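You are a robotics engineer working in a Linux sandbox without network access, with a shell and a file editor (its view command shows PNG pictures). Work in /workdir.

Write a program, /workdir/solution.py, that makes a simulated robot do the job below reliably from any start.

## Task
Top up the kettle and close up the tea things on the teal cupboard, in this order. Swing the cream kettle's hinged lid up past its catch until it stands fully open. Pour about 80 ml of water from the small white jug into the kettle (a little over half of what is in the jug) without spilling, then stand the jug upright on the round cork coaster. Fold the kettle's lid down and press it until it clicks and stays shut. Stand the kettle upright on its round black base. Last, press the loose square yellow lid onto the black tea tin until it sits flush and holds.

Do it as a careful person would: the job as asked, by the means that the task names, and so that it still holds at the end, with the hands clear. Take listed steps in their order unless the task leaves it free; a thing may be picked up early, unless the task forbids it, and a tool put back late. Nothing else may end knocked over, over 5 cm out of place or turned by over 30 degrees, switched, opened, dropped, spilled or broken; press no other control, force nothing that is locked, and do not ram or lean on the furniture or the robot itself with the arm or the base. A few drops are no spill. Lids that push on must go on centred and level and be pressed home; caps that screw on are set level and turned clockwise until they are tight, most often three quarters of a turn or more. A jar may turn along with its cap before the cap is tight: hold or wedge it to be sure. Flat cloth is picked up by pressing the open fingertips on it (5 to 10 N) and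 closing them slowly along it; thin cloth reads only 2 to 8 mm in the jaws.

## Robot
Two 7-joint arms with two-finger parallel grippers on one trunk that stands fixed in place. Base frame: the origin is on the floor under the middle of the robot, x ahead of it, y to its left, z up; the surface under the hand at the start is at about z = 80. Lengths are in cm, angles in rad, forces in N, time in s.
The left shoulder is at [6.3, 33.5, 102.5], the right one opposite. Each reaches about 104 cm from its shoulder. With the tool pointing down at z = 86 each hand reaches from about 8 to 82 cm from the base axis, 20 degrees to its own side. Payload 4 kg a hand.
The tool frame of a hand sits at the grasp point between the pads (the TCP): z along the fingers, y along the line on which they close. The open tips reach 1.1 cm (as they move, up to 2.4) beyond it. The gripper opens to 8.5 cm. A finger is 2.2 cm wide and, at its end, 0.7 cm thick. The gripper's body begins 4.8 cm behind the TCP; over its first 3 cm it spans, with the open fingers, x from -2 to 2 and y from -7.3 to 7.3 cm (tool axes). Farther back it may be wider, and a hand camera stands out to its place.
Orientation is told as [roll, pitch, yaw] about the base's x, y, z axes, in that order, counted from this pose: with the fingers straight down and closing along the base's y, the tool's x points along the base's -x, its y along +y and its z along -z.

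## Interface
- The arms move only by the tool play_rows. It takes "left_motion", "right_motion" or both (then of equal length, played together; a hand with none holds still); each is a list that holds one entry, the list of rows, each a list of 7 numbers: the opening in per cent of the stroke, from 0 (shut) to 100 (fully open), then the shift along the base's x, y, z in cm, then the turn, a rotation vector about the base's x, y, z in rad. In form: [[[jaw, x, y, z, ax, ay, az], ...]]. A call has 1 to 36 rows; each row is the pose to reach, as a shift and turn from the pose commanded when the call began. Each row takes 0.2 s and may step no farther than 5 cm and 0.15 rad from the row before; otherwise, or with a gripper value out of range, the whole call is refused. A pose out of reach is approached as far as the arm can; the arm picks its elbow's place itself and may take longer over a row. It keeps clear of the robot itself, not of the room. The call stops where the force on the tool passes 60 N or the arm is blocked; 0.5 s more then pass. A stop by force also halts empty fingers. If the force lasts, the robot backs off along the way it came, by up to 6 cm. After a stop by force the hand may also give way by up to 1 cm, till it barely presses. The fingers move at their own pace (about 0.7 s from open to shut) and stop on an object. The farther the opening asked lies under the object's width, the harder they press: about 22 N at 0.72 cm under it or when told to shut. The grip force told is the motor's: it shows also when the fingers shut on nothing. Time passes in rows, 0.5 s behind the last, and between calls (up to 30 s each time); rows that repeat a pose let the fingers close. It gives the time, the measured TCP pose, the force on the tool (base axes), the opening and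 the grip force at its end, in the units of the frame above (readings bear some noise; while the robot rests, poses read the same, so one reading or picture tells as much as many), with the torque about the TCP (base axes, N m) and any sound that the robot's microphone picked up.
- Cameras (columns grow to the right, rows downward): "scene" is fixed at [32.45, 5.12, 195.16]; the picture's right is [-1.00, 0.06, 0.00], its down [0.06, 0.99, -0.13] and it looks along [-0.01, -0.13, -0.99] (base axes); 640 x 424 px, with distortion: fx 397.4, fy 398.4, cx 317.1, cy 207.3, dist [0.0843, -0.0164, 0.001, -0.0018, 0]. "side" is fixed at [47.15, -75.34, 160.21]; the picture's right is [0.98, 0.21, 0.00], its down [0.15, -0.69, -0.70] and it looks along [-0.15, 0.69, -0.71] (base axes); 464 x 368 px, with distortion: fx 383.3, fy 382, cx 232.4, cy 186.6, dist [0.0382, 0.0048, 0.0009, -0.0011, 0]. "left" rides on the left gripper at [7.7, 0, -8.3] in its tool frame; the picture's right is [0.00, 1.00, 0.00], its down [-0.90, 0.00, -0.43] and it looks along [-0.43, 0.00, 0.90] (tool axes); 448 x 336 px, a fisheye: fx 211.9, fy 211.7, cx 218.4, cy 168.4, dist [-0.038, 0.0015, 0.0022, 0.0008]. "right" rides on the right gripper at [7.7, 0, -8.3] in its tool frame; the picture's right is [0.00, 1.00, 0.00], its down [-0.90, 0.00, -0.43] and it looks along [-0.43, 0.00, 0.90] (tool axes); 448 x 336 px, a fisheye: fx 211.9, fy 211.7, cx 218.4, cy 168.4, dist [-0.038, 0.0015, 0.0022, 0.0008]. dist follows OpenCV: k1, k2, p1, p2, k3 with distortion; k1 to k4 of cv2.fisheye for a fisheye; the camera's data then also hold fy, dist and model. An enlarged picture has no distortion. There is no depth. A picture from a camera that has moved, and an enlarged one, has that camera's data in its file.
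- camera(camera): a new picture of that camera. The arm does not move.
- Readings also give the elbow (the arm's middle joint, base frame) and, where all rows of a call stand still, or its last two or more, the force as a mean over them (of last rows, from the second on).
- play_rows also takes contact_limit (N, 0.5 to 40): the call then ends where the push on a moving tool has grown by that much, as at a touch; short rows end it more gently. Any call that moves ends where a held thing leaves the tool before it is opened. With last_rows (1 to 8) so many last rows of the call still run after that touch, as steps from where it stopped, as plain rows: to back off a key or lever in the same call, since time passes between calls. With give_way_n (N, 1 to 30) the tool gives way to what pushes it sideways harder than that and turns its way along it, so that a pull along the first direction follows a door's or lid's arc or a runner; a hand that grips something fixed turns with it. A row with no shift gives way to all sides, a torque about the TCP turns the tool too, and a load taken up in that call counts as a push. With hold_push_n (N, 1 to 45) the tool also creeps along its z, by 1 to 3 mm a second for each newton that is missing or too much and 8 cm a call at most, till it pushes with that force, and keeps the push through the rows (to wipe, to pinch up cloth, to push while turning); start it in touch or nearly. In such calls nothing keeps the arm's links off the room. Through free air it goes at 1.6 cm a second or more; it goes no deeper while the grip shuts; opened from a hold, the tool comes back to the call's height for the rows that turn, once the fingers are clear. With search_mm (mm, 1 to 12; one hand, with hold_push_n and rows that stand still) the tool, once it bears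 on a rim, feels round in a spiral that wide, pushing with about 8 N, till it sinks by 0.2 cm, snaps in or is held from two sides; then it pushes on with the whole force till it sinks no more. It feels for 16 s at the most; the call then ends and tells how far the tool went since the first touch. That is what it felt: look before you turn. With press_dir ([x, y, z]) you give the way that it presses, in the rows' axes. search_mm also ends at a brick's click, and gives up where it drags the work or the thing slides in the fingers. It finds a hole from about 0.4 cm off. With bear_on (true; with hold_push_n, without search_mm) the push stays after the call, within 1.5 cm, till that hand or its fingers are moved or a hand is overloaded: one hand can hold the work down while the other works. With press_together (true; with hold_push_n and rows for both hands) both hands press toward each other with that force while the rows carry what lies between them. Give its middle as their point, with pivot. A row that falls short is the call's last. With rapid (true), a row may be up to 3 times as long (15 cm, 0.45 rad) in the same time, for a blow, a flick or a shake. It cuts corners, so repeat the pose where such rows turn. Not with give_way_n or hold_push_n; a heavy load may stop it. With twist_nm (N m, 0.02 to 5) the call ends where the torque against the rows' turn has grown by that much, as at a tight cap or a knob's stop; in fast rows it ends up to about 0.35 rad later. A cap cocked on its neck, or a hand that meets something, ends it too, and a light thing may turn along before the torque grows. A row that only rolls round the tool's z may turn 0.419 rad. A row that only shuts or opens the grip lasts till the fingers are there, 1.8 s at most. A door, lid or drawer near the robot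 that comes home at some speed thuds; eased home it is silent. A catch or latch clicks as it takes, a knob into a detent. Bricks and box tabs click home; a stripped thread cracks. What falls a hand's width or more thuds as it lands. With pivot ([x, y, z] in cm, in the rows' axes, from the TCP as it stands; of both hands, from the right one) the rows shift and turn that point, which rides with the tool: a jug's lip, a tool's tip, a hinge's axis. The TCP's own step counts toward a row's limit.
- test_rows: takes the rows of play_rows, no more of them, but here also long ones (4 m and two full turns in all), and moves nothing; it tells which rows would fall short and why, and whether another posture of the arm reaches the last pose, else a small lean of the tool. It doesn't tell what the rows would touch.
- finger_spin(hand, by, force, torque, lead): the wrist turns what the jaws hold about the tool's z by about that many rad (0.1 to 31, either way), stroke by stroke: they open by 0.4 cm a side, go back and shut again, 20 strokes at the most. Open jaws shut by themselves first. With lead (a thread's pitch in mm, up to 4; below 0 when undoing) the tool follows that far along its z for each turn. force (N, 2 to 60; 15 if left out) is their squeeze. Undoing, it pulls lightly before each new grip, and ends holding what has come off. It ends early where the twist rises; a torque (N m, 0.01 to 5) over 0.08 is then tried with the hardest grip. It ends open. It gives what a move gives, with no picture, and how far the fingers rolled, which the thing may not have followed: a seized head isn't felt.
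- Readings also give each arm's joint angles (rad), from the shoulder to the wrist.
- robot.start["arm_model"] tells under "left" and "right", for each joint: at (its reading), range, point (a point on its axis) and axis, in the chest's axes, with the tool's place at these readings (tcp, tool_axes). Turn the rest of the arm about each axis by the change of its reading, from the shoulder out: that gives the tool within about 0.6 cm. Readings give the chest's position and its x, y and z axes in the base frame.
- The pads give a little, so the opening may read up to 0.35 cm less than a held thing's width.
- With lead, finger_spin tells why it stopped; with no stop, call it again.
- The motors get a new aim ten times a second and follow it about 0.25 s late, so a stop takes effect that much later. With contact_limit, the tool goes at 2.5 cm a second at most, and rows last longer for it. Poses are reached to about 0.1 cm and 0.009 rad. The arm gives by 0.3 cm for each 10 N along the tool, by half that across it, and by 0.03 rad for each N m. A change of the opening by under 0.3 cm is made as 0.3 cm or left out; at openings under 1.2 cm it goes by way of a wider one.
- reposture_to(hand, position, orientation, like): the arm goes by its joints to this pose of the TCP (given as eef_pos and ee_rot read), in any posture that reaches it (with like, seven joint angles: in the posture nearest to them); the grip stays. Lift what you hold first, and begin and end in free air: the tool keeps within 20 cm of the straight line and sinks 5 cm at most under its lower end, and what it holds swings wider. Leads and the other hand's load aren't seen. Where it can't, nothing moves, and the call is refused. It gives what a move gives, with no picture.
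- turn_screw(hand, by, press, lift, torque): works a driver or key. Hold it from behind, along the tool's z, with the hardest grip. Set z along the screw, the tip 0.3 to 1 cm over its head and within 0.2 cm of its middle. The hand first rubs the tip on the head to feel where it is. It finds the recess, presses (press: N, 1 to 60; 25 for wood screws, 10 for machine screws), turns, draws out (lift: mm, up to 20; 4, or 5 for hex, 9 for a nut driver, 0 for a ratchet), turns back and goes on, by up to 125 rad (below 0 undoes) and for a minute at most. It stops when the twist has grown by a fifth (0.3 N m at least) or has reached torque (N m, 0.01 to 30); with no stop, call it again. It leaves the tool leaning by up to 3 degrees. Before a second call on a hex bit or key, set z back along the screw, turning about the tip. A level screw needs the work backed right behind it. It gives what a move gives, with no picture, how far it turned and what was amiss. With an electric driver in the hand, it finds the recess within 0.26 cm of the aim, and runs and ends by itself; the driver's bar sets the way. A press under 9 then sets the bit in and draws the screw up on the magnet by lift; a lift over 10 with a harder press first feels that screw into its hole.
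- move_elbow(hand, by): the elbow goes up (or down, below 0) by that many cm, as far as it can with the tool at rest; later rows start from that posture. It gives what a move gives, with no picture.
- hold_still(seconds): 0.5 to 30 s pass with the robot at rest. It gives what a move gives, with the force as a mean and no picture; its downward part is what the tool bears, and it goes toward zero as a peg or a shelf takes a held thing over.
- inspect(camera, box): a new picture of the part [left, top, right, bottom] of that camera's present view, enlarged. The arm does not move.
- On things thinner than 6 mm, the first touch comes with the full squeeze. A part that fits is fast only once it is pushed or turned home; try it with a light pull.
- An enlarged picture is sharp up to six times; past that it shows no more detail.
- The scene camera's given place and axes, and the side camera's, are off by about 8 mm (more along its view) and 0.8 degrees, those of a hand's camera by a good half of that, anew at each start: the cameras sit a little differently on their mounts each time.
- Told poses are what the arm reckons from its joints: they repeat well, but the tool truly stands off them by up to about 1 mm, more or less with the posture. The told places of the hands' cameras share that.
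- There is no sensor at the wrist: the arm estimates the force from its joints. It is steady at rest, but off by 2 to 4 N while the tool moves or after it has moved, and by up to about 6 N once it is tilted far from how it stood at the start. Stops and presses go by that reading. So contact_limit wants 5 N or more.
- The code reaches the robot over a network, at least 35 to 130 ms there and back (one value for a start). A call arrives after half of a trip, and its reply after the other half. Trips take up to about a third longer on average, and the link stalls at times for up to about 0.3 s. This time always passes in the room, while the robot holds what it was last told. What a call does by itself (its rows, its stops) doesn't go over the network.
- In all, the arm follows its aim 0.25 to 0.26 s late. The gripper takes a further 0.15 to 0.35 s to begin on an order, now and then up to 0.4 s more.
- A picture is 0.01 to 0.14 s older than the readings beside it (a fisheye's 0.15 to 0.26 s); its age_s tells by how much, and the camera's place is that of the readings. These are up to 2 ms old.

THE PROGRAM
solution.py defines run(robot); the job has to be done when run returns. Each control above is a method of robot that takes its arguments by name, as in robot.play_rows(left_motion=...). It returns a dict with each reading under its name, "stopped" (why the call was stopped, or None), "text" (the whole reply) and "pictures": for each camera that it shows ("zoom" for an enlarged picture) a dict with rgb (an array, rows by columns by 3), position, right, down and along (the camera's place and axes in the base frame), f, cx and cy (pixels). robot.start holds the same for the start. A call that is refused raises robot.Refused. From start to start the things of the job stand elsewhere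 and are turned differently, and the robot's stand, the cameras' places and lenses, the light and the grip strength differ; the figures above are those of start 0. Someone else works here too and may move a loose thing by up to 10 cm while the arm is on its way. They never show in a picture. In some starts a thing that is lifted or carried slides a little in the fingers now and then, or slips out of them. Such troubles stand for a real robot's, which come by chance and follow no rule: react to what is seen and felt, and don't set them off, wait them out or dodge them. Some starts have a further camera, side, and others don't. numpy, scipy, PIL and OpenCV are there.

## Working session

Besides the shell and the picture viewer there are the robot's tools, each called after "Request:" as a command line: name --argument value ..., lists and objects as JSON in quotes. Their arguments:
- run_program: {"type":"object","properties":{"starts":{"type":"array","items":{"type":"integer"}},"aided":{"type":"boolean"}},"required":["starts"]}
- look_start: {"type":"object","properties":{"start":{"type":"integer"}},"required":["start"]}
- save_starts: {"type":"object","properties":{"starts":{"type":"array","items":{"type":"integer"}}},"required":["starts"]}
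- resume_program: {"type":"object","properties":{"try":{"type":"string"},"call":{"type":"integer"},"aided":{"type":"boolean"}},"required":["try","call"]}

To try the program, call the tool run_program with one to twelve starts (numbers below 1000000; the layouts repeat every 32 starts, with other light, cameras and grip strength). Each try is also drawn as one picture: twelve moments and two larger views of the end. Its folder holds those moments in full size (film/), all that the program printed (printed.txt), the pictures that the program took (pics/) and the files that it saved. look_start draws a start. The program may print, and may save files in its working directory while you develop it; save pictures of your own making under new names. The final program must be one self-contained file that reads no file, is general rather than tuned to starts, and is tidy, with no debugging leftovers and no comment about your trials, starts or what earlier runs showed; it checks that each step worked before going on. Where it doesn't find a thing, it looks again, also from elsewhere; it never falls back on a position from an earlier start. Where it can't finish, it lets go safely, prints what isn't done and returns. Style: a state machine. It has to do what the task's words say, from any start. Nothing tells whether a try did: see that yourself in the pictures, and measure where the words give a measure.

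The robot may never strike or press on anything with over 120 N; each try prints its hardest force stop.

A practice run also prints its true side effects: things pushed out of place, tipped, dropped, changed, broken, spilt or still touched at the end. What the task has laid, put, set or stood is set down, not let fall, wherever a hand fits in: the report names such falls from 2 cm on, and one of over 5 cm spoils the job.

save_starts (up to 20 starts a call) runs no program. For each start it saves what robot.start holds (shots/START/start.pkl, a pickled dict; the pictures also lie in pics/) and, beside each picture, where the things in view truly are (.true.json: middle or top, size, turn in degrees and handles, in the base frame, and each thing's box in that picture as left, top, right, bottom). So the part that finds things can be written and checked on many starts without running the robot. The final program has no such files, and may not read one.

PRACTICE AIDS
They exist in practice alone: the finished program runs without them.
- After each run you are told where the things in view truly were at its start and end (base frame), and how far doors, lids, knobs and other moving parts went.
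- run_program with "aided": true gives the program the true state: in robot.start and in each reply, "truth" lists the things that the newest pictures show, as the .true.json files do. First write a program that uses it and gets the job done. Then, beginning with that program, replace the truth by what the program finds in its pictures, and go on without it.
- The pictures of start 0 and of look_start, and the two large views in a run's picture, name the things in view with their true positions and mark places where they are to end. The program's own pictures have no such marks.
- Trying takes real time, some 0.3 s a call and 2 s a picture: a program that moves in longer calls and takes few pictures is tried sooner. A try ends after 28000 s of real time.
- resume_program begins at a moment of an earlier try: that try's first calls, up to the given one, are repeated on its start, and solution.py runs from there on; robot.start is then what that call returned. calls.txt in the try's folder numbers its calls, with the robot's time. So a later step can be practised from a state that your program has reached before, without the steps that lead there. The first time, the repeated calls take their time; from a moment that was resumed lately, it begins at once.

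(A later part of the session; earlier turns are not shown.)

Request:
run_program --starts '[66,67,70,72,74,76,80,82,85,88]' --aided true

```text
start 66: the program ran to its end; ended at 417 s after 176 calls; force stops 0; side effects: none; picture: runs/023_start66/film.png
truly, at the start (base frame, cm): kettle lid middle [56.5, -12.5, 99.9], turned to -0.0 degrees (shut 0.0, open 82.0); milk jug middle [32.0, 1.9, 85.0], turned -91.0 degrees; kettle middle [53.7, -12.4, 89.8], turned 178.0 degrees; coaster middle [33.2, 25.4, 80.3], turned -39.0 degrees; electric kettle base top [57.4, -42.9, 81.7], turned -2.0 degrees; tea tin middle [52.8, 5.6, 85.6], turned -106.0 degrees
truly, at the end (base frame, cm): kettle lid middle [57.4, -43.0, 101.5], turned to -0.0 degrees (shut 0.0, open 82.0); milk jug middle [32.3, 27.0, 85.6], turned 119.0 degrees; kettle middle [56.6, -45.7, 91.4], turned -105.0 degrees; coaster middle [33.2, 25.4, 80.3], turned -39.0 degrees; electric kettle base top [57.4, -42.9, 81.7], turned -2.0 degrees; tea tin middle [52.8, 5.6, 85.6], turned -105.0 degrees; kettle plug middle [66.8, -46.0, 98.0], turned -90.0 degrees; kettle switch middle [46.7, -45.6, 83.8], turned to 0.0 degrees (shut 0.0, open 14.0); teaspoon middle [35.0, 37.0, 80.7], turned 10.0 degrees; dial middle [57.0, 38.0, 84.8], turned to 0.0 degrees (shut 0.0, open 355.0); kitchen timer middle [57.0, 38.0, 81.7], turned -90.0 degrees; kettle base middle [57.4, -42.9, 81.1], turned -92.0 degrees; teapot middle [39.6, 75.0, 91.9], turned 0.0 degrees; kettle cord middle [66.9, -48.5, 84.5]
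truly, parts that move: kettle lid turns from 0 (shut) to 82 (open) degrees: -0 at the start, -0 to 82 on the way, -0 at the end; dial turns from 0 (shut) to 355 (open) degrees: 0 at the start, 0 to 0 on the way, 0 at the end; kettle switch turns from 0 (shut) to 14 (open) degrees: -0 at the start, -0 to -0 on the way, 0 at the end; left tea cupboard door turns from 0 (shut) to 108 (open) degrees: 0 at the start, 0 to 0 on the way, 0 at the end
     MOVED kettle [53.6, -12.4, 89.8] 178.0 [52.3, -20.9, 89.8] -91.0 t 87.1
     ~ heard: click
   seat (57.3 -43.0 81.6 y-105 t0) (57.4 -42.9 80.0 y0 t0)
   tin error [-0.09 -0.04] 2
   lid (52.8 5.7 89.9 y-14 t0) (52.8 5.7 80.0 y-104 t0)
     ~ heard: snap
press_lid {'kettle': '(57.3 -43.0 81.6 y-105 t0)', 'base': '(57.4 -42.9 80.0 y0 t0)', 'jug': '(33.2 25.4 80.6 y119 t0)', 'coaster': '(33.2 25.4 80.0 y0 t0)', 'lid': '(52.8 5.6 89.8 y-14 t0)', 'tin': '(52.8 5.6 80.0 y-105 t0)'} 0 -0.0

start 67: the program ran to its end; ended at 419 s after 187 calls; force stops 0; side effects: none; picture: runs/023_start67/film.png
truly, at the start (base frame, cm): kettle lid middle [50.3, -11.1, 99.9], turned to -0.0 degrees (shut 0.0, open 82.0); milk jug middle [39.9, 7.8, 85.0], turned -29.0 degrees; kettle middle [47.6, -10.2, 89.8], turned 163.0 degrees; coaster middle [33.2, 24.9, 80.3], turned -170.0 degrees; electric kettle base top [58.4, -33.6, 81.9], turned 179.0 degrees; tea tin middle [54.8, 8.2, 85.6], turned -97.0 degrees; lid middle [46.0, 27.0, 80.9], turned 0.0 degrees; kettle switch middle [48.1, -0.2, 82.2], turned to -0.0 degrees (shut 0.0, open 14.0)
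truly, at the end (base frame, cm): kettle lid middle [60.0, -33.1, 102.0], turned to -0.0 degrees (shut 0.0, open 82.0); milk jug middle [34.2, 23.3, 85.6], turned -60.0 degrees; kettle middle [58.6, -36.1, 92.0], turned -105.0 degrees; coaster middle [33.2, 24.9, 80.3], turned -170.0 degrees; tea tin middle [54.8, 8.2, 85.6], turned -97.0 degrees; kettle switch middle [48.2, -36.1, 85.0], turned to 0.0 degrees (shut 0.0, open 14.0); kettle plug middle [66.8, -46.0, 98.0], turned -90.0 degrees; teaspoon middle [35.0, 37.0, 80.7], turned 10.0 degrees; dial middle [57.0, 38.0, 84.8], turned to 0.0 degrees (shut 0.0, open 355.0); kettle cord middle [58.8, -40.9, 85.2]; kitchen timer middle [57.0, 38.0, 81.7], turned -90.0 degrees; teapot middle [39.6, 75.0, 91.9], turned 0.0 degrees; kettle base middle [58.6, -33.3, 81.3], turned 85.0 degrees
truly, parts that move: kettle lid turns from 0 (shut) to 82 (open) degrees: -0 at the start, -0 to 82 on the way, -0 at the end; kettle switch turns from 0 (shut) to 14 (open) degrees: -0 at the start, -0 to -0 on the way, 0 at the end; dial turns from 0 (shut) to 355 (open) degrees: 0 at the start, 0 to 0 on the way, 0 at the end; left tea cupboard door turns from 0 (shut) to 108 (open) degrees: 0 at the start, 0 to 0 on the way, 0 at the end
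     MOVED kettle [47.6, -10.2, 89.8] 163.0 [50.2, -13.8, 89.8] -92.0 t 88.4
     ~ heard: click
   held kettle off [-0.02  0.72 -0.17] yaw -0 tilt 29 t 264.0
     ~ stopped in row 14 (right hand): the force on the tool changed by as much as was asked; the commanded pose now lies on the row's line, as far along as 
   see kettle off [0.82 0.2  0.5 ] yaw -0 tilt 4 t 288.7
   seat (59.0 -34.1 82.0 y-105 t4) (58.6 -33.4 80.0 y0 t0)
   see kettle off [ 0.55 -0.66  0.  ] yaw -0 tilt 4 t 316.8
   seat (59.1 -34.1 82.0 y-105 t4) (58.6 -33.4 80.0 y0 t0)
   see kettle off [ 0.55 -0.66  0.  ] yaw -0 tilt 4 t 344.7
   seat (59.1 -34.1 82.0 y-105 t4) (58.6 -33.3 80.0 y0 t0)
   tin error [ 0.08 -0.06] 2
     ~ stopped in row 6 (left hand): the force on the tool changed by as much as was asked; the commanded pose now lies on the row's line, as far along as th
   lid (54.8 8.2 89.9 y-8 t0) (54.7 8.1 80.0 y-95 t0)
     ~ heard: snap
press_lid {'kettle': '(59.1 -34.1 82.0 y-105 t4)', 'base': '(58.6 -33.3 80.0 y0 t0)', 'jug': '(33.3 24.9 80.6 y-60 t0)', 'coaster': '(33.2 24.9 80.0 y0 t0)', 'lid': '(54.8 8.2 89.8 y-7 t0)', 'tin': '(54.8 8.2 80.0 y-97 t0)'} 0 -0.0

start 70: the program ran to its end; ended at 445 s after 176 calls; force stops 0; side effects: none; picture: runs/023_start70/film.png
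truly, at the start (base frame, cm): kettle lid middle [41.5, -9.5, 99.9], turned to -0.0 degrees (shut 0.0, open 82.0); milk jug middle [32.4, 6.7, 85.0], turned -3.0 degrees; kettle middle [38.7, -9.1, 89.8], turned 172.0 degrees; coaster middle [32.1, 19.9, 80.3], turned 39.0 degrees; electric kettle base top [43.5, -32.5, 81.7], turned -4.0 degrees; tea tin middle [48.8, 14.3, 85.6], turned 16.0 degrees; kettle switch middle [37.7, 0.8, 82.2], turned to -0.0 degrees (shut 0.0, open 14.0); kettle base middle [43.5, -32.5, 81.1], turned -94.0 degrees
truly, at the end (base frame, cm): kettle lid middle [43.3, -32.7, 101.5], turned to -0.0 degrees (shut 0.0, open 82.0); milk jug middle [30.9, 21.1, 85.6], turned 135.0 degrees; kettle middle [41.9, -35.1, 91.4], turned -120.0 degrees; coaster middle [32.1, 19.9, 80.3], turned 39.0 degrees; electric kettle base top [43.5, -32.5, 81.7], turned -4.0 degrees; tea tin middle [48.8, 14.3, 85.6], turned 16.0 degrees; kettle plug middle [66.8, -46.0, 98.0], turned -90.0 degrees; kettle switch middle [32.3, -32.4, 83.8], turned to 0.0 degrees (shut 0.0, open 14.0); teaspoon middle [35.0, 37.0, 80.7], turned 10.0 degrees; dial middle [57.0, 38.0, 84.8], turned to 0.0 degrees (shut 0.0, open 355.0); kettle base middle [43.5, -32.5, 81.1], turned -94.0 degrees; lid middle [48.8, 14.3, 90.7], turned 14.0 degrees; kettle cord middle [60.6, -41.4, 84.5]; kitchen timer middle [57.0, 38.0, 81.7], turned -90.0 degrees; teapot middle [39.6, 75.0, 91.9], turned 0.0 degrees
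truly, parts that move: kettle lid turns from 0 (shut) to 82 (open) degrees: -0 at the start, -0 to 82 on the way, -0 at the end; kettle switch turns from 0 (shut) to 14 (open) degrees: -0 at the start, -0 to -0 on the way, 0 at the end; dial turns from 0 (shut) to 355 (open) degrees: 0 at the start, 0 to 0 on the way, 0 at the end; left tea cupboard door turns from 0 (shut) to 108 (open) degrees: 0 at the start, 0 to 0 on the way, 0 at the end
     MOVED kettle [38.7, -9.1, 89.8] 172.0 [40.4, -8.9, 89.8] -90.0 t 89.4
     ~ heard: click
   seat (43.3 -32.7 81.6 y-120 t0) (43.5 -32.5 80.0 y0 t0)
   tin error [-0.03 -0.09] 2
     ~ stopped in row 6 (left hand): the force on the tool changed by as much as was asked; the commanded pose now lies on the row's line, as far along as th
   lid (48.8 14.1 90.5 y17 t0) (48.8 14.2 80.0 y18 t0)
     ~ heard: snap
   see lid off [ 0.   0.2 -0.7] yaw -3 tilt 0 t 437.6
press_lid {'kettle': '(43.3 -32.7 81.6 y-120 t0)', 'base': '(43.5 -32.5 80.0 y0 t0)', 'jug': '(32.2 19.8 80.6 y135 t0)', 'coaster': '(32.1 19.9 80.0 y0 t0)', 'lid': '(48.8 14.3 89.8 y14 t0)', 'tin': '(48.8 14.3 80.0 y16 t0)'} 0 -0.0

start 72: the program ran to its end; ended at 497 s after 227 calls; force stops 0; side effects: none; picture: runs/023_start72/film.png
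truly, at the start (base frame, cm): kettle lid middle [54.8, -17.6, 99.9], turned to -0.0 degrees (shut 0.0, open 82.0); milk jug middle [44.5, 5.3, 85.0], turned 58.0 degrees; kettle middle [56.4, -19.9, 89.8], turned -56.0 degrees; coaster middle [31.2, 15.9, 80.3], turned 175.0 degrees; electric kettle base top [54.9, -44.0, 81.9], turned 168.0 degrees; tea tin middle [58.5, 12.3, 85.6], turned 99.0 degrees; lid middle [46.0, 22.0, 80.9], turned 0.0 degrees; kettle plug middle [66.8, -51.0, 98.0], turned -90.0 degrees
truly, at the end (base frame, cm): kettle lid middle [56.7, -42.6, 102.3], turned to -0.0 degrees (shut 0.0, open 82.0); milk jug middle [29.7, 16.8, 85.6], turned 150.0 degrees; kettle middle [56.3, -45.9, 92.3], turned -99.0 degrees; coaster middle [31.2, 15.9, 80.3], turned 175.0 degrees; electric kettle base top [56.6, -44.1, 81.9], turned 174.0 degrees; tea tin middle [58.5, 12.3, 85.6], turned 98.0 degrees; kettle switch middle [46.4, -47.0, 84.7], turned to 0.0 degrees (shut 0.0, open 14.0); kettle plug middle [66.8, -51.0, 98.0], turned -90.0 degrees; teaspoon middle [35.0, 32.0, 80.7], turned 10.0 degrees; teapot middle [39.6, 70.0, 91.9], turned 0.0 degrees; dial middle [57.0, 33.0, 84.8], turned to 0.0 degrees (shut 0.0, open 355.0); kettle cord middle [58.6, -47.9, 85.0]; kettle base middle [56.6, -44.1, 81.4], turned 84.0 degrees; kitchen timer middle [57.0, 33.0, 81.7], turned -90.0 degrees; lid middle [58.5, 12.3, 90.7], turned -80.0 degrees
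truly, parts that move: kettle lid turns from 0 (shut) to 82 (open) degrees: -0 at the start, -0 to 82 on the way, -0 at the end; dial turns from 0 (shut) to 355 (open) degrees: 0 at the start, 0 to 0 on the way, 0 at the end; kettle switch turns from 0 (shut) to 14 (open) degrees: -0 at the start, -0 to -0 on the way, 0 at the end; left tea cupboard door turns from 0 (shut) to 108 (open) degrees: 0 at the start, 0 to 0 on the way, 0 at the end
     ~ heard: click
     MOVED kettle base [54.9, -44.0, 81.4] 78.0 [55.6, -44.5, 81.4] 78.0 t 292.4
     ~ stopped in row 12 (right hand): the force on the tool changed by as much as was asked; the commanded pose now lies on the row's line, as far along as 
   see kettle off [0.72 0.7  1.  ] yaw 1 tilt 5 t 304.6
   see base off [ 1.2 -0.5  0. ] yaw 0 tilt 2 t 304.6
   seat (55.4 -44.1 82.5 y-104 t5) (56.1 -44.5 80.0 y0 t0)
   see kettle off [ 0.67  0.48 -0.2 ] yaw 5 tilt 3 t 333.1
   see base off [0.5 0.4 0. ] yaw 0 tilt 2 t 333.1
   seat (56.7 -43.6 82.4 y-99 t3) (56.6 -44.1 80.0 y0 t0)
   tin error [-0.16 -0.12] -2
     ~ stopped in row 6 (left hand): the force on the tool changed by as much as was asked; the commanded pose now lies on the row's line, as far along as th
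   lid (58.6 12.0 90.5 y-82 t0) (58.6 12.2 80.0 y97 t0)
press_lid: the yellow lid has not snapped home
   tin error [-0.25 -0.17] -2
     ~ stopped in row 8 (left hand): the force on the tool changed by as much as was asked; the commanded pose now lies on the row's line, as far along as th
   lid (58.5 12.2 90.5 y-82 t0) (58.5 12.1 80.0 y97 t0)
     ~ heard: snap
   see lid off [ 0.   0.1 -0.7] yaw 2 tilt 0 t 489.0
press_lid {'kettle': '(56.7 -43.6 82.4 y-99 t3)', 'base': '(56.6 -44.1 80.0 y0 t0)', 'jug': '(31.3 15.9 80.6 y150 t0)', 'coaster': '(31.2 15.9 80.0 y0 t0)', 'lid': '(58.5 12.3 89.8 y-80 t0)', 'tin': '(58.5 12.3 80.0 y98 t0)'} 0 -0.0

start 74: the program ran to its end; ended at 607 s after 285 calls; force stops 0; side effects: milk jug tipped; spilled 72 ml or g; milk jug is still touched; milk jug was dropped, not set down; something was spilt; picture: runs/023_start74/film.png
truly, at the start (base frame, cm): kettle lid middle [53.3, -17.1, 99.9], turned to -0.0 degrees (shut 0.0, open 82.0); milk jug middle [32.4, 1.0, 85.0], turned 89.0 degrees; kettle middle [55.8, -15.8, 89.8], turned 28.0 degrees; coaster middle [32.5, 20.2, 80.3], turned 59.0 degrees; electric kettle base top [51.3, -39.3, 81.9], turned -135.0 degrees; tea tin middle [47.6, 2.9, 85.6], turned -158.0 degrees; lid middle [46.0, 22.0, 80.9], turned 0.0 degrees
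truly, at the end (base frame, cm): kettle lid middle [57.8, -14.8, 105.6], turned to 81.9 degrees (shut 0.0, open 82.0); milk jug middle [19.9, 0.4, 7.6], turned -11.0 degrees; kettle middle [55.9, -15.8, 89.8], turned 28.0 degrees; coaster middle [32.5, 20.2, 80.3], turned 59.0 degrees; electric kettle base top [51.3, -39.3, 81.9], turned -135.0 degrees; tea tin middle [47.6, 2.9, 85.6], turned -158.0 degrees; kettle plug middle [66.8, -51.0, 98.0], turned -90.0 degrees; teaspoon middle [35.0, 32.0, 80.7], turned 10.0 degrees; kettle cord middle [57.4, -48.9, 85.3]; teapot middle [39.6, 70.0, 91.9], turned 0.0 degrees; kettle base middle [51.3, -39.3, 81.4], turned 135.0 degrees; dial middle [57.0, 33.0, 84.8], turned to 0.0 degrees (shut 0.0, open 355.0); kitchen timer middle [57.0, 33.0, 81.7], turned -90.0 degrees; lid middle [46.0, 22.0, 80.9], turned 0.0 degrees
truly, parts that move: kettle lid turns from 0 (shut) to 82 (open) degrees: -0 at the start, -0 to 82 on the way, 81.9 at the end; dial turns from 0 (shut) to 355 (open) degrees: 0 at the start, 0 to 0 on the way, 0 at the end; kettle switch turns from 0 (shut) to 14 (open) degrees: -0 at the start, -0 to -0 on the way, 0 at the end; right tea cupboard door turns from 0 (shut) to 108 (open) degrees: 0 at the start, 0 to 0 on the way, 0 at the end; left tea cupboard door turns from 0 (shut) to 108 (open) degrees: 0 at the start, 0 to 0 on the way, 0 at the end
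   held jug off [-0.17  0.   -0.64] yaw 0 tilt 4 t 167.1
     ~ stopped in row 9 (left hand): the force on the tool changed by as much as was asked; the commanded pose now lies on the row's line, as far along as th
     MOVED milk jug [31.9, 11.8, 86.6] -62.0 [30.2, 12.3, 85.5] 44.0 t 205.2
   see jug off [-3.86 -7.   -0.1 ] yaw 74 tilt 90 t 205.2
     MOVED milk jug [30.2, 12.3, 85.5] 44.0 [29.5, 13.0, 85.5] 43.0 t 241.0
centre_jug: the fingers did not close on the jug as they should
     MOVED milk jug [29.5, 13.0, 85.5] 44.0 [28.9, 13.7, 85.5] 44.0 t 305.8
centre_jug: the fingers did not close on the jug as they should
     MOVED milk jug [28.8, 13.7, 85.5] 44.0 [28.2, 14.4, 85.4] 51.0 t 372.5
centre_jug: the fingers did not close on the jug as they should
     MOVED milk jug [28.0, 14.5, 85.4] 54.0 [27.1, 15.2, 85.3] 79.0 t 434.3
centre_jug: the fingers did not close on the jug as they should
     MOVED milk jug [26.7, 15.4, 85.2] 92.0 [25.1, 15.5, 85.3] 83.0 t 497.7
centre_jug: the fingers did not close on the jug as they should
     MOVED milk jug [25.1, 15.5, 85.3] 83.0 [24.1, 15.3, 85.0] 101.0 t 500.4
     MOVED milk jug [24.1, 15.3, 85.0] 101.0 [22.9, 15.0, 84.9] 108.0 t 556.8
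centre_jug: the fingers did not close on the jug as they should
     MOVED milk jug [22.9, 15.0, 84.9] 108.0 [20.1, 1.1, 8.1] -18.0 t 559.4
     ~ heard: thud
     MOVED milk jug [20.1, 1.1, 8.1] -18.0 [19.9, 0.4, 7.6] -11.0 t 561.6
centre_jug: found no way to look at the jug
Not done: centre_jug
survey {'kettle': '(53.4 -17.1 80.0 y28 t0)', 'base': '(51.3 -39.3 80.0 y0 t0)', 'jug': '(18.1 0.7 2.6 y-11 t0)', 'coaster': '(32.5 20.2 80.0 y0 t0)', 'lid': '(46.0 22.0 80.0 y0 t0)', 'tin': '(47.6 2.9 80.0 y-158 t0)'} 0 81.9

start 76: the program ran to its end; ended at 256 s after 163 calls; force stops 0; side effects: none; picture: runs/023_start76/film.png
truly, at the start (base frame, cm): kettle lid middle [61.3, -4.9, 99.9], turned to -0.0 degrees (shut 0.0, open 82.0); milk jug middle [54.0, 11.1, 85.0], turned 76.0 degrees; kettle middle [64.1, -5.0, 89.8], turned 0.0 degrees; coaster middle [48.3, 28.2, 80.3], turned -62.0 degrees; electric kettle base top [68.4, -27.7, 81.7], turned 43.0 degrees; tea tin middle [75.4, 11.3, 85.6], turned -107.0 degrees
truly, at the end (base frame, cm): kettle lid middle [61.3, -4.9, 99.9], turned to -0.0 degrees (shut 0.0, open 82.0); milk jug middle [54.0, 11.1, 85.0], turned 76.0 degrees; kettle middle [64.1, -5.0, 89.8], turned 0.0 degrees; coaster middle [48.3, 28.2, 80.3], turned -62.0 degrees; electric kettle base top [68.4, -27.7, 81.7], turned 43.0 degrees; tea tin middle [75.4, 11.3, 85.6], turned -107.0 degrees; teaspoon middle [50.0, 42.0, 80.7], turned 10.0 degrees; lid middle [61.0, 32.0, 80.9], turned 0.0 degrees
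truly, parts that move: kettle lid turns from 0 (shut) to 82 (open) degrees: -0 at the start, -0 to -0 on the way, -0 at the end; kettle switch turns from 0 (shut) to 14 (open) degrees: -0 at the start, -0 to -0 on the way, -0 at the end; dial turns from 0 (shut) to 355 (open) degrees: 0 at the start, 0 to 0 on the way, 0 at the end
arrange: found no way to bring the kettle within reach
arrange: found no way to bring the kettle within reach
arrange: found no way to bring the kettle within reach
arrange: found no way to bring the kettle within reach
arrange: found no way to bring the kettle within reach
arrange: found no way to bring the kettle within reach
arrange: found no way to bring the kettle within reach
Not done: arrange
survey {'kettle': '(61.3 -5.0 80.0 y0 t0)', 'base': '(68.4 -27.7 80.0 y0 t0)', 'jug': '(53.6 9.4 80.0 y76 t0)', 'coaster': '(48.3 28.2 80.0 y0 t0)', 'lid': '(61.0 32.0 80.0 y0 t0)', 'tin': '(75.4 11.3 80.0 y-107 t0)'} 0 -0.0

start 80: the program ran to its end; ended at 471 s after 210 calls; force stops 0; side effects: none; picture: runs/023_start80/film.png
truly, at the start (base frame, cm): kettle lid middle [39.8, -8.2, 99.9], turned to -0.0 degrees (shut 0.0, open 82.0); milk jug middle [44.7, 8.9, 85.0], turned 43.0 degrees; kettle middle [39.5, -11.0, 89.8], turned -96.0 degrees; coaster middle [31.5, 24.9, 80.3], turned 87.0 degrees; electric kettle base top [52.5, -35.1, 81.7], turned -177.0 degrees; tea tin middle [60.0, 0.9, 85.6], turned -3.0 degrees; kettle switch middle [29.6, -12.4, 82.2], turned to -0.0 degrees (shut 0.0, open 14.0); lid middle [46.0, 27.0, 80.9], turned 0.0 degrees
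truly, at the end (base frame, cm): kettle lid middle [53.8, -34.9, 101.9], turned to -0.0 degrees (shut 0.0, open 82.0); milk jug middle [31.0, 26.6, 85.6], turned 105.0 degrees; kettle middle [52.8, -38.1, 92.0], turned -103.0 degrees; coaster middle [31.5, 24.9, 80.3], turned 87.0 degrees; electric kettle base top [53.7, -35.8, 81.7], turned -168.0 degrees; tea tin middle [59.9, 1.0, 85.6], turned -2.0 degrees; kettle switch middle [42.6, -38.6, 84.7], turned to 0.0 degrees (shut 0.0, open 14.0); kettle plug middle [66.8, -46.0, 98.0], turned -90.0 degrees; kettle cord middle [56.3, -42.5, 85.7]; teaspoon middle [35.0, 37.0, 80.7], turned 10.0 degrees; dial middle [57.0, 38.0, 84.8], turned to 0.0 degrees (shut 0.0, open 355.0); kettle base middle [53.7, -35.8, 81.1], turned 102.0 degrees; kitchen timer middle [57.0, 38.0, 81.7], turned -90.0 degrees; teapot middle [39.6, 75.0, 91.9], turned 0.0 degrees
truly, parts that move: kettle lid turns from 0 (shut) to 82 (open) degrees: -0 at the start, -0 to 82 on the way, -0 at the end; kettle switch turns from 0 (shut) to 14 (open) degrees: -0 at the start, -0 to -0 on the way, 0 at the end; dial turns from 0 (shut) to 355 (open) degrees: 0 at the start, 0 to 0 on the way, 0 at the end; left tea cupboard door turns from 0 (shut) to 108 (open) degrees: 0 at the start, 0 to 0 on the way, 0 at the end
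     ~ heard: click
   held kettle off [ 0.12  0.66 -0.17] yaw -0 tilt 29 t 263.8
     MOVED kettle base [52.5, -35.1, 81.1] 93.0 [53.4, -35.9, 81.1] 99.0 t 277.9
     ~ stopped in row 12 (right hand): the force on the tool changed by as much as was asked; the commanded pose now lies on the row's line, as far along as 
   see kettle off [ 1.02 -0.3   0.5 ] yaw 2 tilt 3 t 289.1
   see base off [ 1.2 -0.7  0. ] yaw 0 tilt 0 t 289.1
   seat (53.3 -35.9 82.1 y-103 t3) (53.7 -35.8 80.0 y0 t0)
   tin error [0.28 0.11] 0
     ~ stopped in row 7 (left hand): the force on the tool changed by as much as was asked; the commanded pose now lies on the row's line, as far along as th
   lid (60.4 0.9 90.5 y-92 t0) (60.3 1.0 80.0 y-3 t0)
press_lid: the yellow lid has not snapped home
   tin error [-0.03 -0.1 ] 0
     ~ stopped in row 9 (right hand): the force on the tool changed by as much as was asked; the commanded pose now lies on the row's line, as far along as t
   lid (59.9 1.0 89.9 y-92 t0) (59.8 0.9 80.0 y-2 t0)
     ~ heard: snap
press_lid {'kettle': '(53.3 -35.9 82.1 y-103 t3)', 'base': '(53.7 -35.8 80.0 y0 t0)', 'jug': '(31.5 24.9 80.6 y105 t0)', 'coaster': '(31.5 24.9 80.0 y0 t0)', 'lid': '(59.9 1.0 89.8 y-92 t0)', 'tin': '(59.9 1.0 80.0 y-2 t0)'} 0 -0.0

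start 82: the program ran to its end; ended at 482 s after 208 calls; force stops 0; side effects: none; picture: runs/023_start82/film.png
truly, at the start (base frame, cm): kettle lid middle [59.3, -13.8, 99.9], turned to -0.0 degrees (shut 0.0, open 82.0); milk jug middle [40.1, -3.9, 85.0], turned -169.0 degrees; kettle middle [59.0, -11.0, 89.8], turned 96.0 degrees; coaster middle [38.5, 23.1, 80.3], turned 150.0 degrees; electric kettle base top [59.9, -39.0, 81.8], turned 142.0 degrees; tea tin middle [52.8, 37.4, 85.6], turned 3.0 degrees; lid middle [51.0, 27.0, 80.9], turned 0.0 degrees
truly, at the end (base frame, cm): kettle lid middle [62.9, -39.5, 102.5], turned to -0.0 degrees (shut 0.0, open 82.0); milk jug middle [40.3, 23.1, 85.6], turned 0.0 degrees; kettle middle [63.6, -42.0, 92.3], turned -86.0 degrees; coaster middle [38.5, 23.1, 80.3], turned 149.0 degrees; tea tin middle [52.8, 37.4, 85.6], turned 3.0 degrees; lid middle [52.8, 37.4, 90.7], turned 4.0 degrees; teaspoon middle [40.0, 37.0, 80.7], turned 10.0 degrees; kettle switch middle [54.6, -44.9, 84.1], turned to 0.0 degrees (shut 0.0, open 14.0); kettle plug middle [71.8, -46.0, 98.0], turned -90.0 degrees; dial middle [62.0, 38.0, 84.8], turned to 0.0 degrees (shut 0.0, open 355.0); teapot middle [44.6, 75.0, 91.9], turned 0.0 degrees; kitchen timer middle [62.0, 38.0, 81.7], turned -90.0 degrees; kettle cord middle [66.1, -41.5, 84.9]; kettle base middle [64.0, -40.1, 81.5], turned 46.0 degrees
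truly, parts that move: kettle lid turns from 0 (shut) to 82 (open) degrees: -0 at the start, -0 to 82 on the way, -0 at the end; dial turns from 0 (shut) to 355 (open) degrees: 0 at the start, 0 to 0 on the way, 0 at the end; kettle switch turns from 0 (shut) to 14 (open) degrees: -0 at the start, -0 to -0 on the way, 0 at the end; left tea cupboard door turns from 0 (shut) to 108 (open) degrees: 0 at the start, 0 to 0 on the way, 0 at the end
   held jug off [-0.1 -0.2 -0.5] yaw -2 tilt 3 t 164.3
     ~ stopped in row 8 (right hand): the force on the tool changed by as much as was asked; the commanded pose now lies on the row's line, as far along as t
   see jug off [ 0.46 -4.9   0.  ] yaw 36 tilt 0 t 201.0
     ~ heard: click
     MOVED kettle base [59.9, -39.0, 81.3] 52.0 [61.5, -39.4, 81.5] 49.0 t 328.1
     ~ stopped in row 10 (right hand): the force on the tool changed by as much as was asked; the commanded pose now lies on the row's line, as far along as 
   see kettle off [1.5 0.1 1.1] yaw 9 tilt 8 t 341.7
   see base off [ 2.  -0.8  0. ] yaw 0 tilt 2 t 341.7
   seat (61.2 -40.3 82.5 y-81 t8) (61.9 -39.8 80.0 y0 t0)
     MOVED kettle [62.1, -41.5, 92.6] -80.0 [63.0, -41.3, 92.6] -81.0 t 364.9
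     MOVED kettle base [62.1, -39.8, 81.4] 50.0 [63.6, -39.3, 81.4] 55.0 t 364.9
   see kettle off [ 0.98 -1.31 -0.4 ] yaw -4 tilt 7 t 373.3
   see base off [ 2.  -0.4  0. ] yaw 0 tilt 2 t 373.3
   seat (63.0 -40.9 82.1 y-85 t7) (63.9 -40.2 80.0 y0 t0)
   see kettle off [-0.44 -0.22  0.1 ] yaw -1 tilt 4 t 404.5
   seat (63.5 -39.9 82.3 y-86 t4) (64.0 -40.1 80.0 y0 t0)
   tin error [-0.09 -0.04] 2
   lid (52.8 37.2 90.5 y4 t0) (52.7 37.4 80.0 y5 t0)
     ~ heard: snap
   see lid off [ 0.   0.2 -0.7] yaw -0 tilt 0 t 474.6
press_lid {'kettle': '(63.5 -39.9 82.3 y-86 t4)', 'base': '(64.0 -40.1 80.0 y0 t0)', 'jug': '(38.5 23.1 80.6 y0 t0)', 'coaster': '(38.5 23.1 80.0 y0 t0)', 'lid': '(52.8 37.4 89.8 y4 t0)', 'tin': '(52.8 37.4 80.0 y3 t0)'} 0 -0.0

start 85: the program ran to its end; ended at 447 s after 212 calls; force stops 0; side effects: none; picture: runs/023_start85/film.png
truly, at the start (base frame, cm): kettle lid middle [53.9, -7.1, 99.9], turned to -0.0 degrees (shut 0.0, open 82.0); milk jug middle [35.8, -12.7, 85.0], turned 102.0 degrees; kettle middle [56.4, -5.8, 89.8], turned 28.0 degrees; coaster middle [33.6, 20.0, 80.3], turned 159.0 degrees; electric kettle base top [54.7, -42.3, 81.7], turned 94.0 degrees; tea tin middle [60.0, 27.9, 85.6], turned 77.0 degrees; lid middle [46.0, 27.0, 80.9], turned 0.0 degrees; teaspoon middle [35.0, 37.0, 80.7], turned 10.0 degrees
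truly, at the end (base frame, cm): kettle lid middle [54.7, -42.2, 101.5], turned to -0.0 degrees (shut 0.0, open 82.0); milk jug middle [31.8, 19.5, 85.6], turned -164.0 degrees; kettle middle [54.7, -39.4, 91.4], turned 90.0 degrees; coaster middle [33.6, 20.0, 80.3], turned 159.0 degrees; electric kettle base top [54.7, -42.3, 81.7], turned 94.0 degrees; tea tin middle [60.1, 28.0, 85.6], turned 77.0 degrees; kettle plug middle [66.8, -46.0, 98.0], turned -90.0 degrees; teaspoon middle [35.0, 37.0, 80.7], turned 10.0 degrees; lid middle [60.1, 28.0, 90.7], turned -104.0 degrees; dial middle [57.0, 38.0, 84.8], turned to 0.0 degrees (shut 0.0, open 355.0); kettle cord middle [61.3, -37.6, 85.7]; kettle base middle [54.7, -42.3, 81.1], turned 4.0 degrees; kitchen timer middle [57.0, 38.0, 81.7], turned -90.0 degrees; teapot middle [39.6, 75.0, 91.9], turned 0.0 degrees; kettle switch middle [64.4, -37.0, 83.8], turned to 0.0 degrees (shut 0.0, open 14.0)
truly, parts that move: kettle lid turns from 0 (shut) to 82 (open) degrees: -0 at the start, -0 to 82 on the way, -0 at the end; dial turns from 0 (shut) to 355 (open) degrees: 0 at the start, 0 to 0 on the way, 0 at the end; kettle switch turns from 0 (shut) to 14 (open) degrees: -0 at the start, -0 to -0 on the way, 0 at the end; right tea cupboard door turns from 0 (shut) to 108 (open) degrees: 0 at the start, 0 to 0 on the way, 0 at the end; left tea cupboard door turns from 0 (shut) to 108 (open) degrees: 0 at the start, 0 to 0 on the way, 0 at the end
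     ~ heard: click
   held kettle off [-0.06  0.53 -0.04] yaw -0 tilt 35 t 258.1
   seat (54.7 -42.2 81.6 y90 t0) (54.7 -42.3 80.0 y0 t0)
   tin error [0.28 0.11] 0
     ~ stopped in row 6 (left hand): the force on the tool changed by as much as was asked; the commanded pose now lies on the row's line, as far along as th
   lid (60.0 28.2 90.5 y-103 t0) (60.0 28.2 80.0 y77 t0)
press_lid: the yellow lid has not snapped home
   tin error [0.28 0.11] 0
     ~ stopped in row 9 (left hand): the force on the tool changed by as much as was asked; the commanded pose now lies on the row's line, as far along as th
   lid (60.0 28.2 90.5 y-103 t0) (60.0 28.2 80.0 y77 t0)
     ~ heard: snap
   see lid off [ 0.1 -0.2 -0.7] yaw -1 tilt 0 t 437.4
press_lid {'kettle': '(54.7 -42.2 81.6 y90 t0)', 'base': '(54.7 -42.3 80.0 y0 t0)', 'jug': '(33.5 20.0 80.6 y-164 t0)', 'coaster': '(33.6 20.0 80.0 y0 t0)', 'lid': '(60.1 28.0 89.8 y-104 t0)', 'tin': '(60.1 28.0 80.0 y77 t0)'} 0 -0.0

start 88: the program ran to its end; ended at 543 s after 259 calls; force stops 0; side effects: none; picture: runs/023_start88/film.png
truly, at the start (base frame, cm): kettle lid middle [49.5, -6.6, 99.9], turned to -0.0 degrees (shut 0.0, open 82.0); milk jug middle [42.3, 14.2, 85.0], turned 100.0 degrees; kettle middle [52.0, -5.4, 89.8], turned 27.0 degrees; coaster middle [33.1, 30.5, 80.3], turned -57.0 degrees; electric kettle base top [51.7, -35.2, 81.7], turned -106.0 degrees; tea tin middle [62.3, 26.4, 85.6], turned -109.0 degrees; lid middle [46.0, 32.0, 80.9], turned 0.0 degrees
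truly, at the end (base frame, cm): kettle lid middle [51.7, -35.3, 101.5], turned to -0.0 degrees (shut 0.0, open 82.0); milk jug middle [31.4, 30.1, 85.6], turned -164.0 degrees; kettle middle [51.6, -38.1, 91.4], turned -90.0 degrees; coaster middle [33.1, 30.5, 80.3], turned -57.0 degrees; electric kettle base top [51.7, -35.2, 81.7], turned -106.0 degrees; tea tin middle [62.3, 26.3, 85.6], turned -109.0 degrees; kettle switch middle [41.9, -40.5, 83.8], turned to 0.0 degrees (shut 0.0, open 14.0); kettle plug middle [66.8, -41.0, 98.0], turned -90.0 degrees; kettle cord middle [56.7, -45.0, 87.1]; teaspoon middle [35.0, 42.0, 80.7], turned 10.0 degrees; dial middle [57.0, 43.0, 84.8], turned to 0.0 degrees (shut 0.0, open 355.0); lid middle [62.3, 26.3, 90.7], turned 71.0 degrees; kettle base middle [51.7, -35.2, 81.1], turned 164.0 degrees; kitchen timer middle [57.0, 43.0, 81.7], turned -90.0 degrees
truly, parts that move: kettle lid turns from 0 (shut) to 82 (open) degrees: -0 at the start, -0 to 82 on the way, -0 at the end; dial turns from 0 (shut) to 355 (open) degrees: 0 at the start, 0 to 0 on the way, 0 at the end; kettle switch turns from 0 (shut) to 14 (open) degrees: -0 at the start, -0 to -0 on the way, 0 at the end; right tea cupboard door turns from 0 (shut) to 108 (open) degrees: 0 at the start, 0 to 0 on the way, 0 at the end; left tea cupboard door turns from 0 (shut) to 108 (open) degrees: 0 at the start, 0 to 0 on the way, 0 at the end
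     ~ heard: click
   seat (51.6 -35.3 81.6 y-90 t0) (51.7 -35.2 80.0 y0 t0)
   tin error [ 0.29 -0.06] 0
     ~ stopped in row 6 (left hand): the force on the tool changed by as much as was asked; the commanded pose now lies on the row's line, as far along as th
   lid (62.1 26.0 90.5 y71 t0) (62.1 26.1 80.0 y-109 t0)
press_lid: the yellow lid has not snapped home
   tin error [ 0.29 -0.06] 0
   lid (62.2 26.0 90.5 y71 t0) (62.1 26.0 80.0 y-109 t0)
press_lid: the yellow lid has not snapped home
   tin error [ 0.04 -0.09] 2
     ~ stopped in row 7 (left hand): the force on the tool changed by as much as was asked; the commanded pose now lies on the row's line, as far along as th
   lid (62.1 26.4 90.5 y73 t0) (62.3 26.3 80.0 y-107 t0)
     ~ heard: snap
   see lid off [ 0.2 -0.1 -0.7] yaw -2 tilt 0 t 534.4
press_lid {'kettle': '(51.6 -35.3 81.6 y-90 t0)', 'base': '(51.7 -35.2 80.0 y0 t0)', 'jug': '(33.1 30.6 80.6 y-164 t0)', 'coaster': '(33.1 30.5 80.0 y0 t0)', 'lid': '(62.3 26.3 89.8 y71 t0)', 'tin': '(62.3 26.3 80.0 y-109 t0)'} 0 -0.0
```

```bash
cd /workdir; ls; wc -l src/* dev/*; cat build.sh
```

```text
__pycache__
build.sh
dev
grid.py
last.sh
mont.py
pics
runs
shots
solution.py
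src
start0
t.py
tab.py
v
    117 src/a_geometry.py
    257 src/b_planner.py
    126 src/c_options.py
     98 src/d_controls.py
     23 src/e_vision.py
     24 src/e_water.py
     91 src/f_eyes.py
    166 src/g_choices.py
    329 src/h_job.py
      0 dev/__pycache__
     57 dev/aided.py
     37 dev/cal.py
     12 dev/cord.py
     21 dev/dbg1.py
     15 dev/dbg2.py
     14 dev/dbg3.py
     11 dev/dbg4.py
     70 dev/fake.py
     41 dev/fit.py
     21 dev/ikfit.py
    110 dev/lib.py
     18 dev/meas.py
     45 dev/plan_test.py
     12 dev/plan_test2.py
     26 dev/plan_test3.py
     20 dev/prof.py
     12 dev/run_aided.py
     12 dev/show.py
     14 dev/stats1.py
     13 dev/x1.py
     12 dev/x2.py
     10 dev/x3.py
     22 dev/x4.py
   1856 total
#!/bin/bash
# build.sh [dev files...] : concatenates the sources, then any development add-ons
cd /workdir; cat src/[a-z]_*.py "$@" > solution.py; python -m py_compile solution.py && wc -l solution.pywc: dev/__pycache__: Is a directory
```

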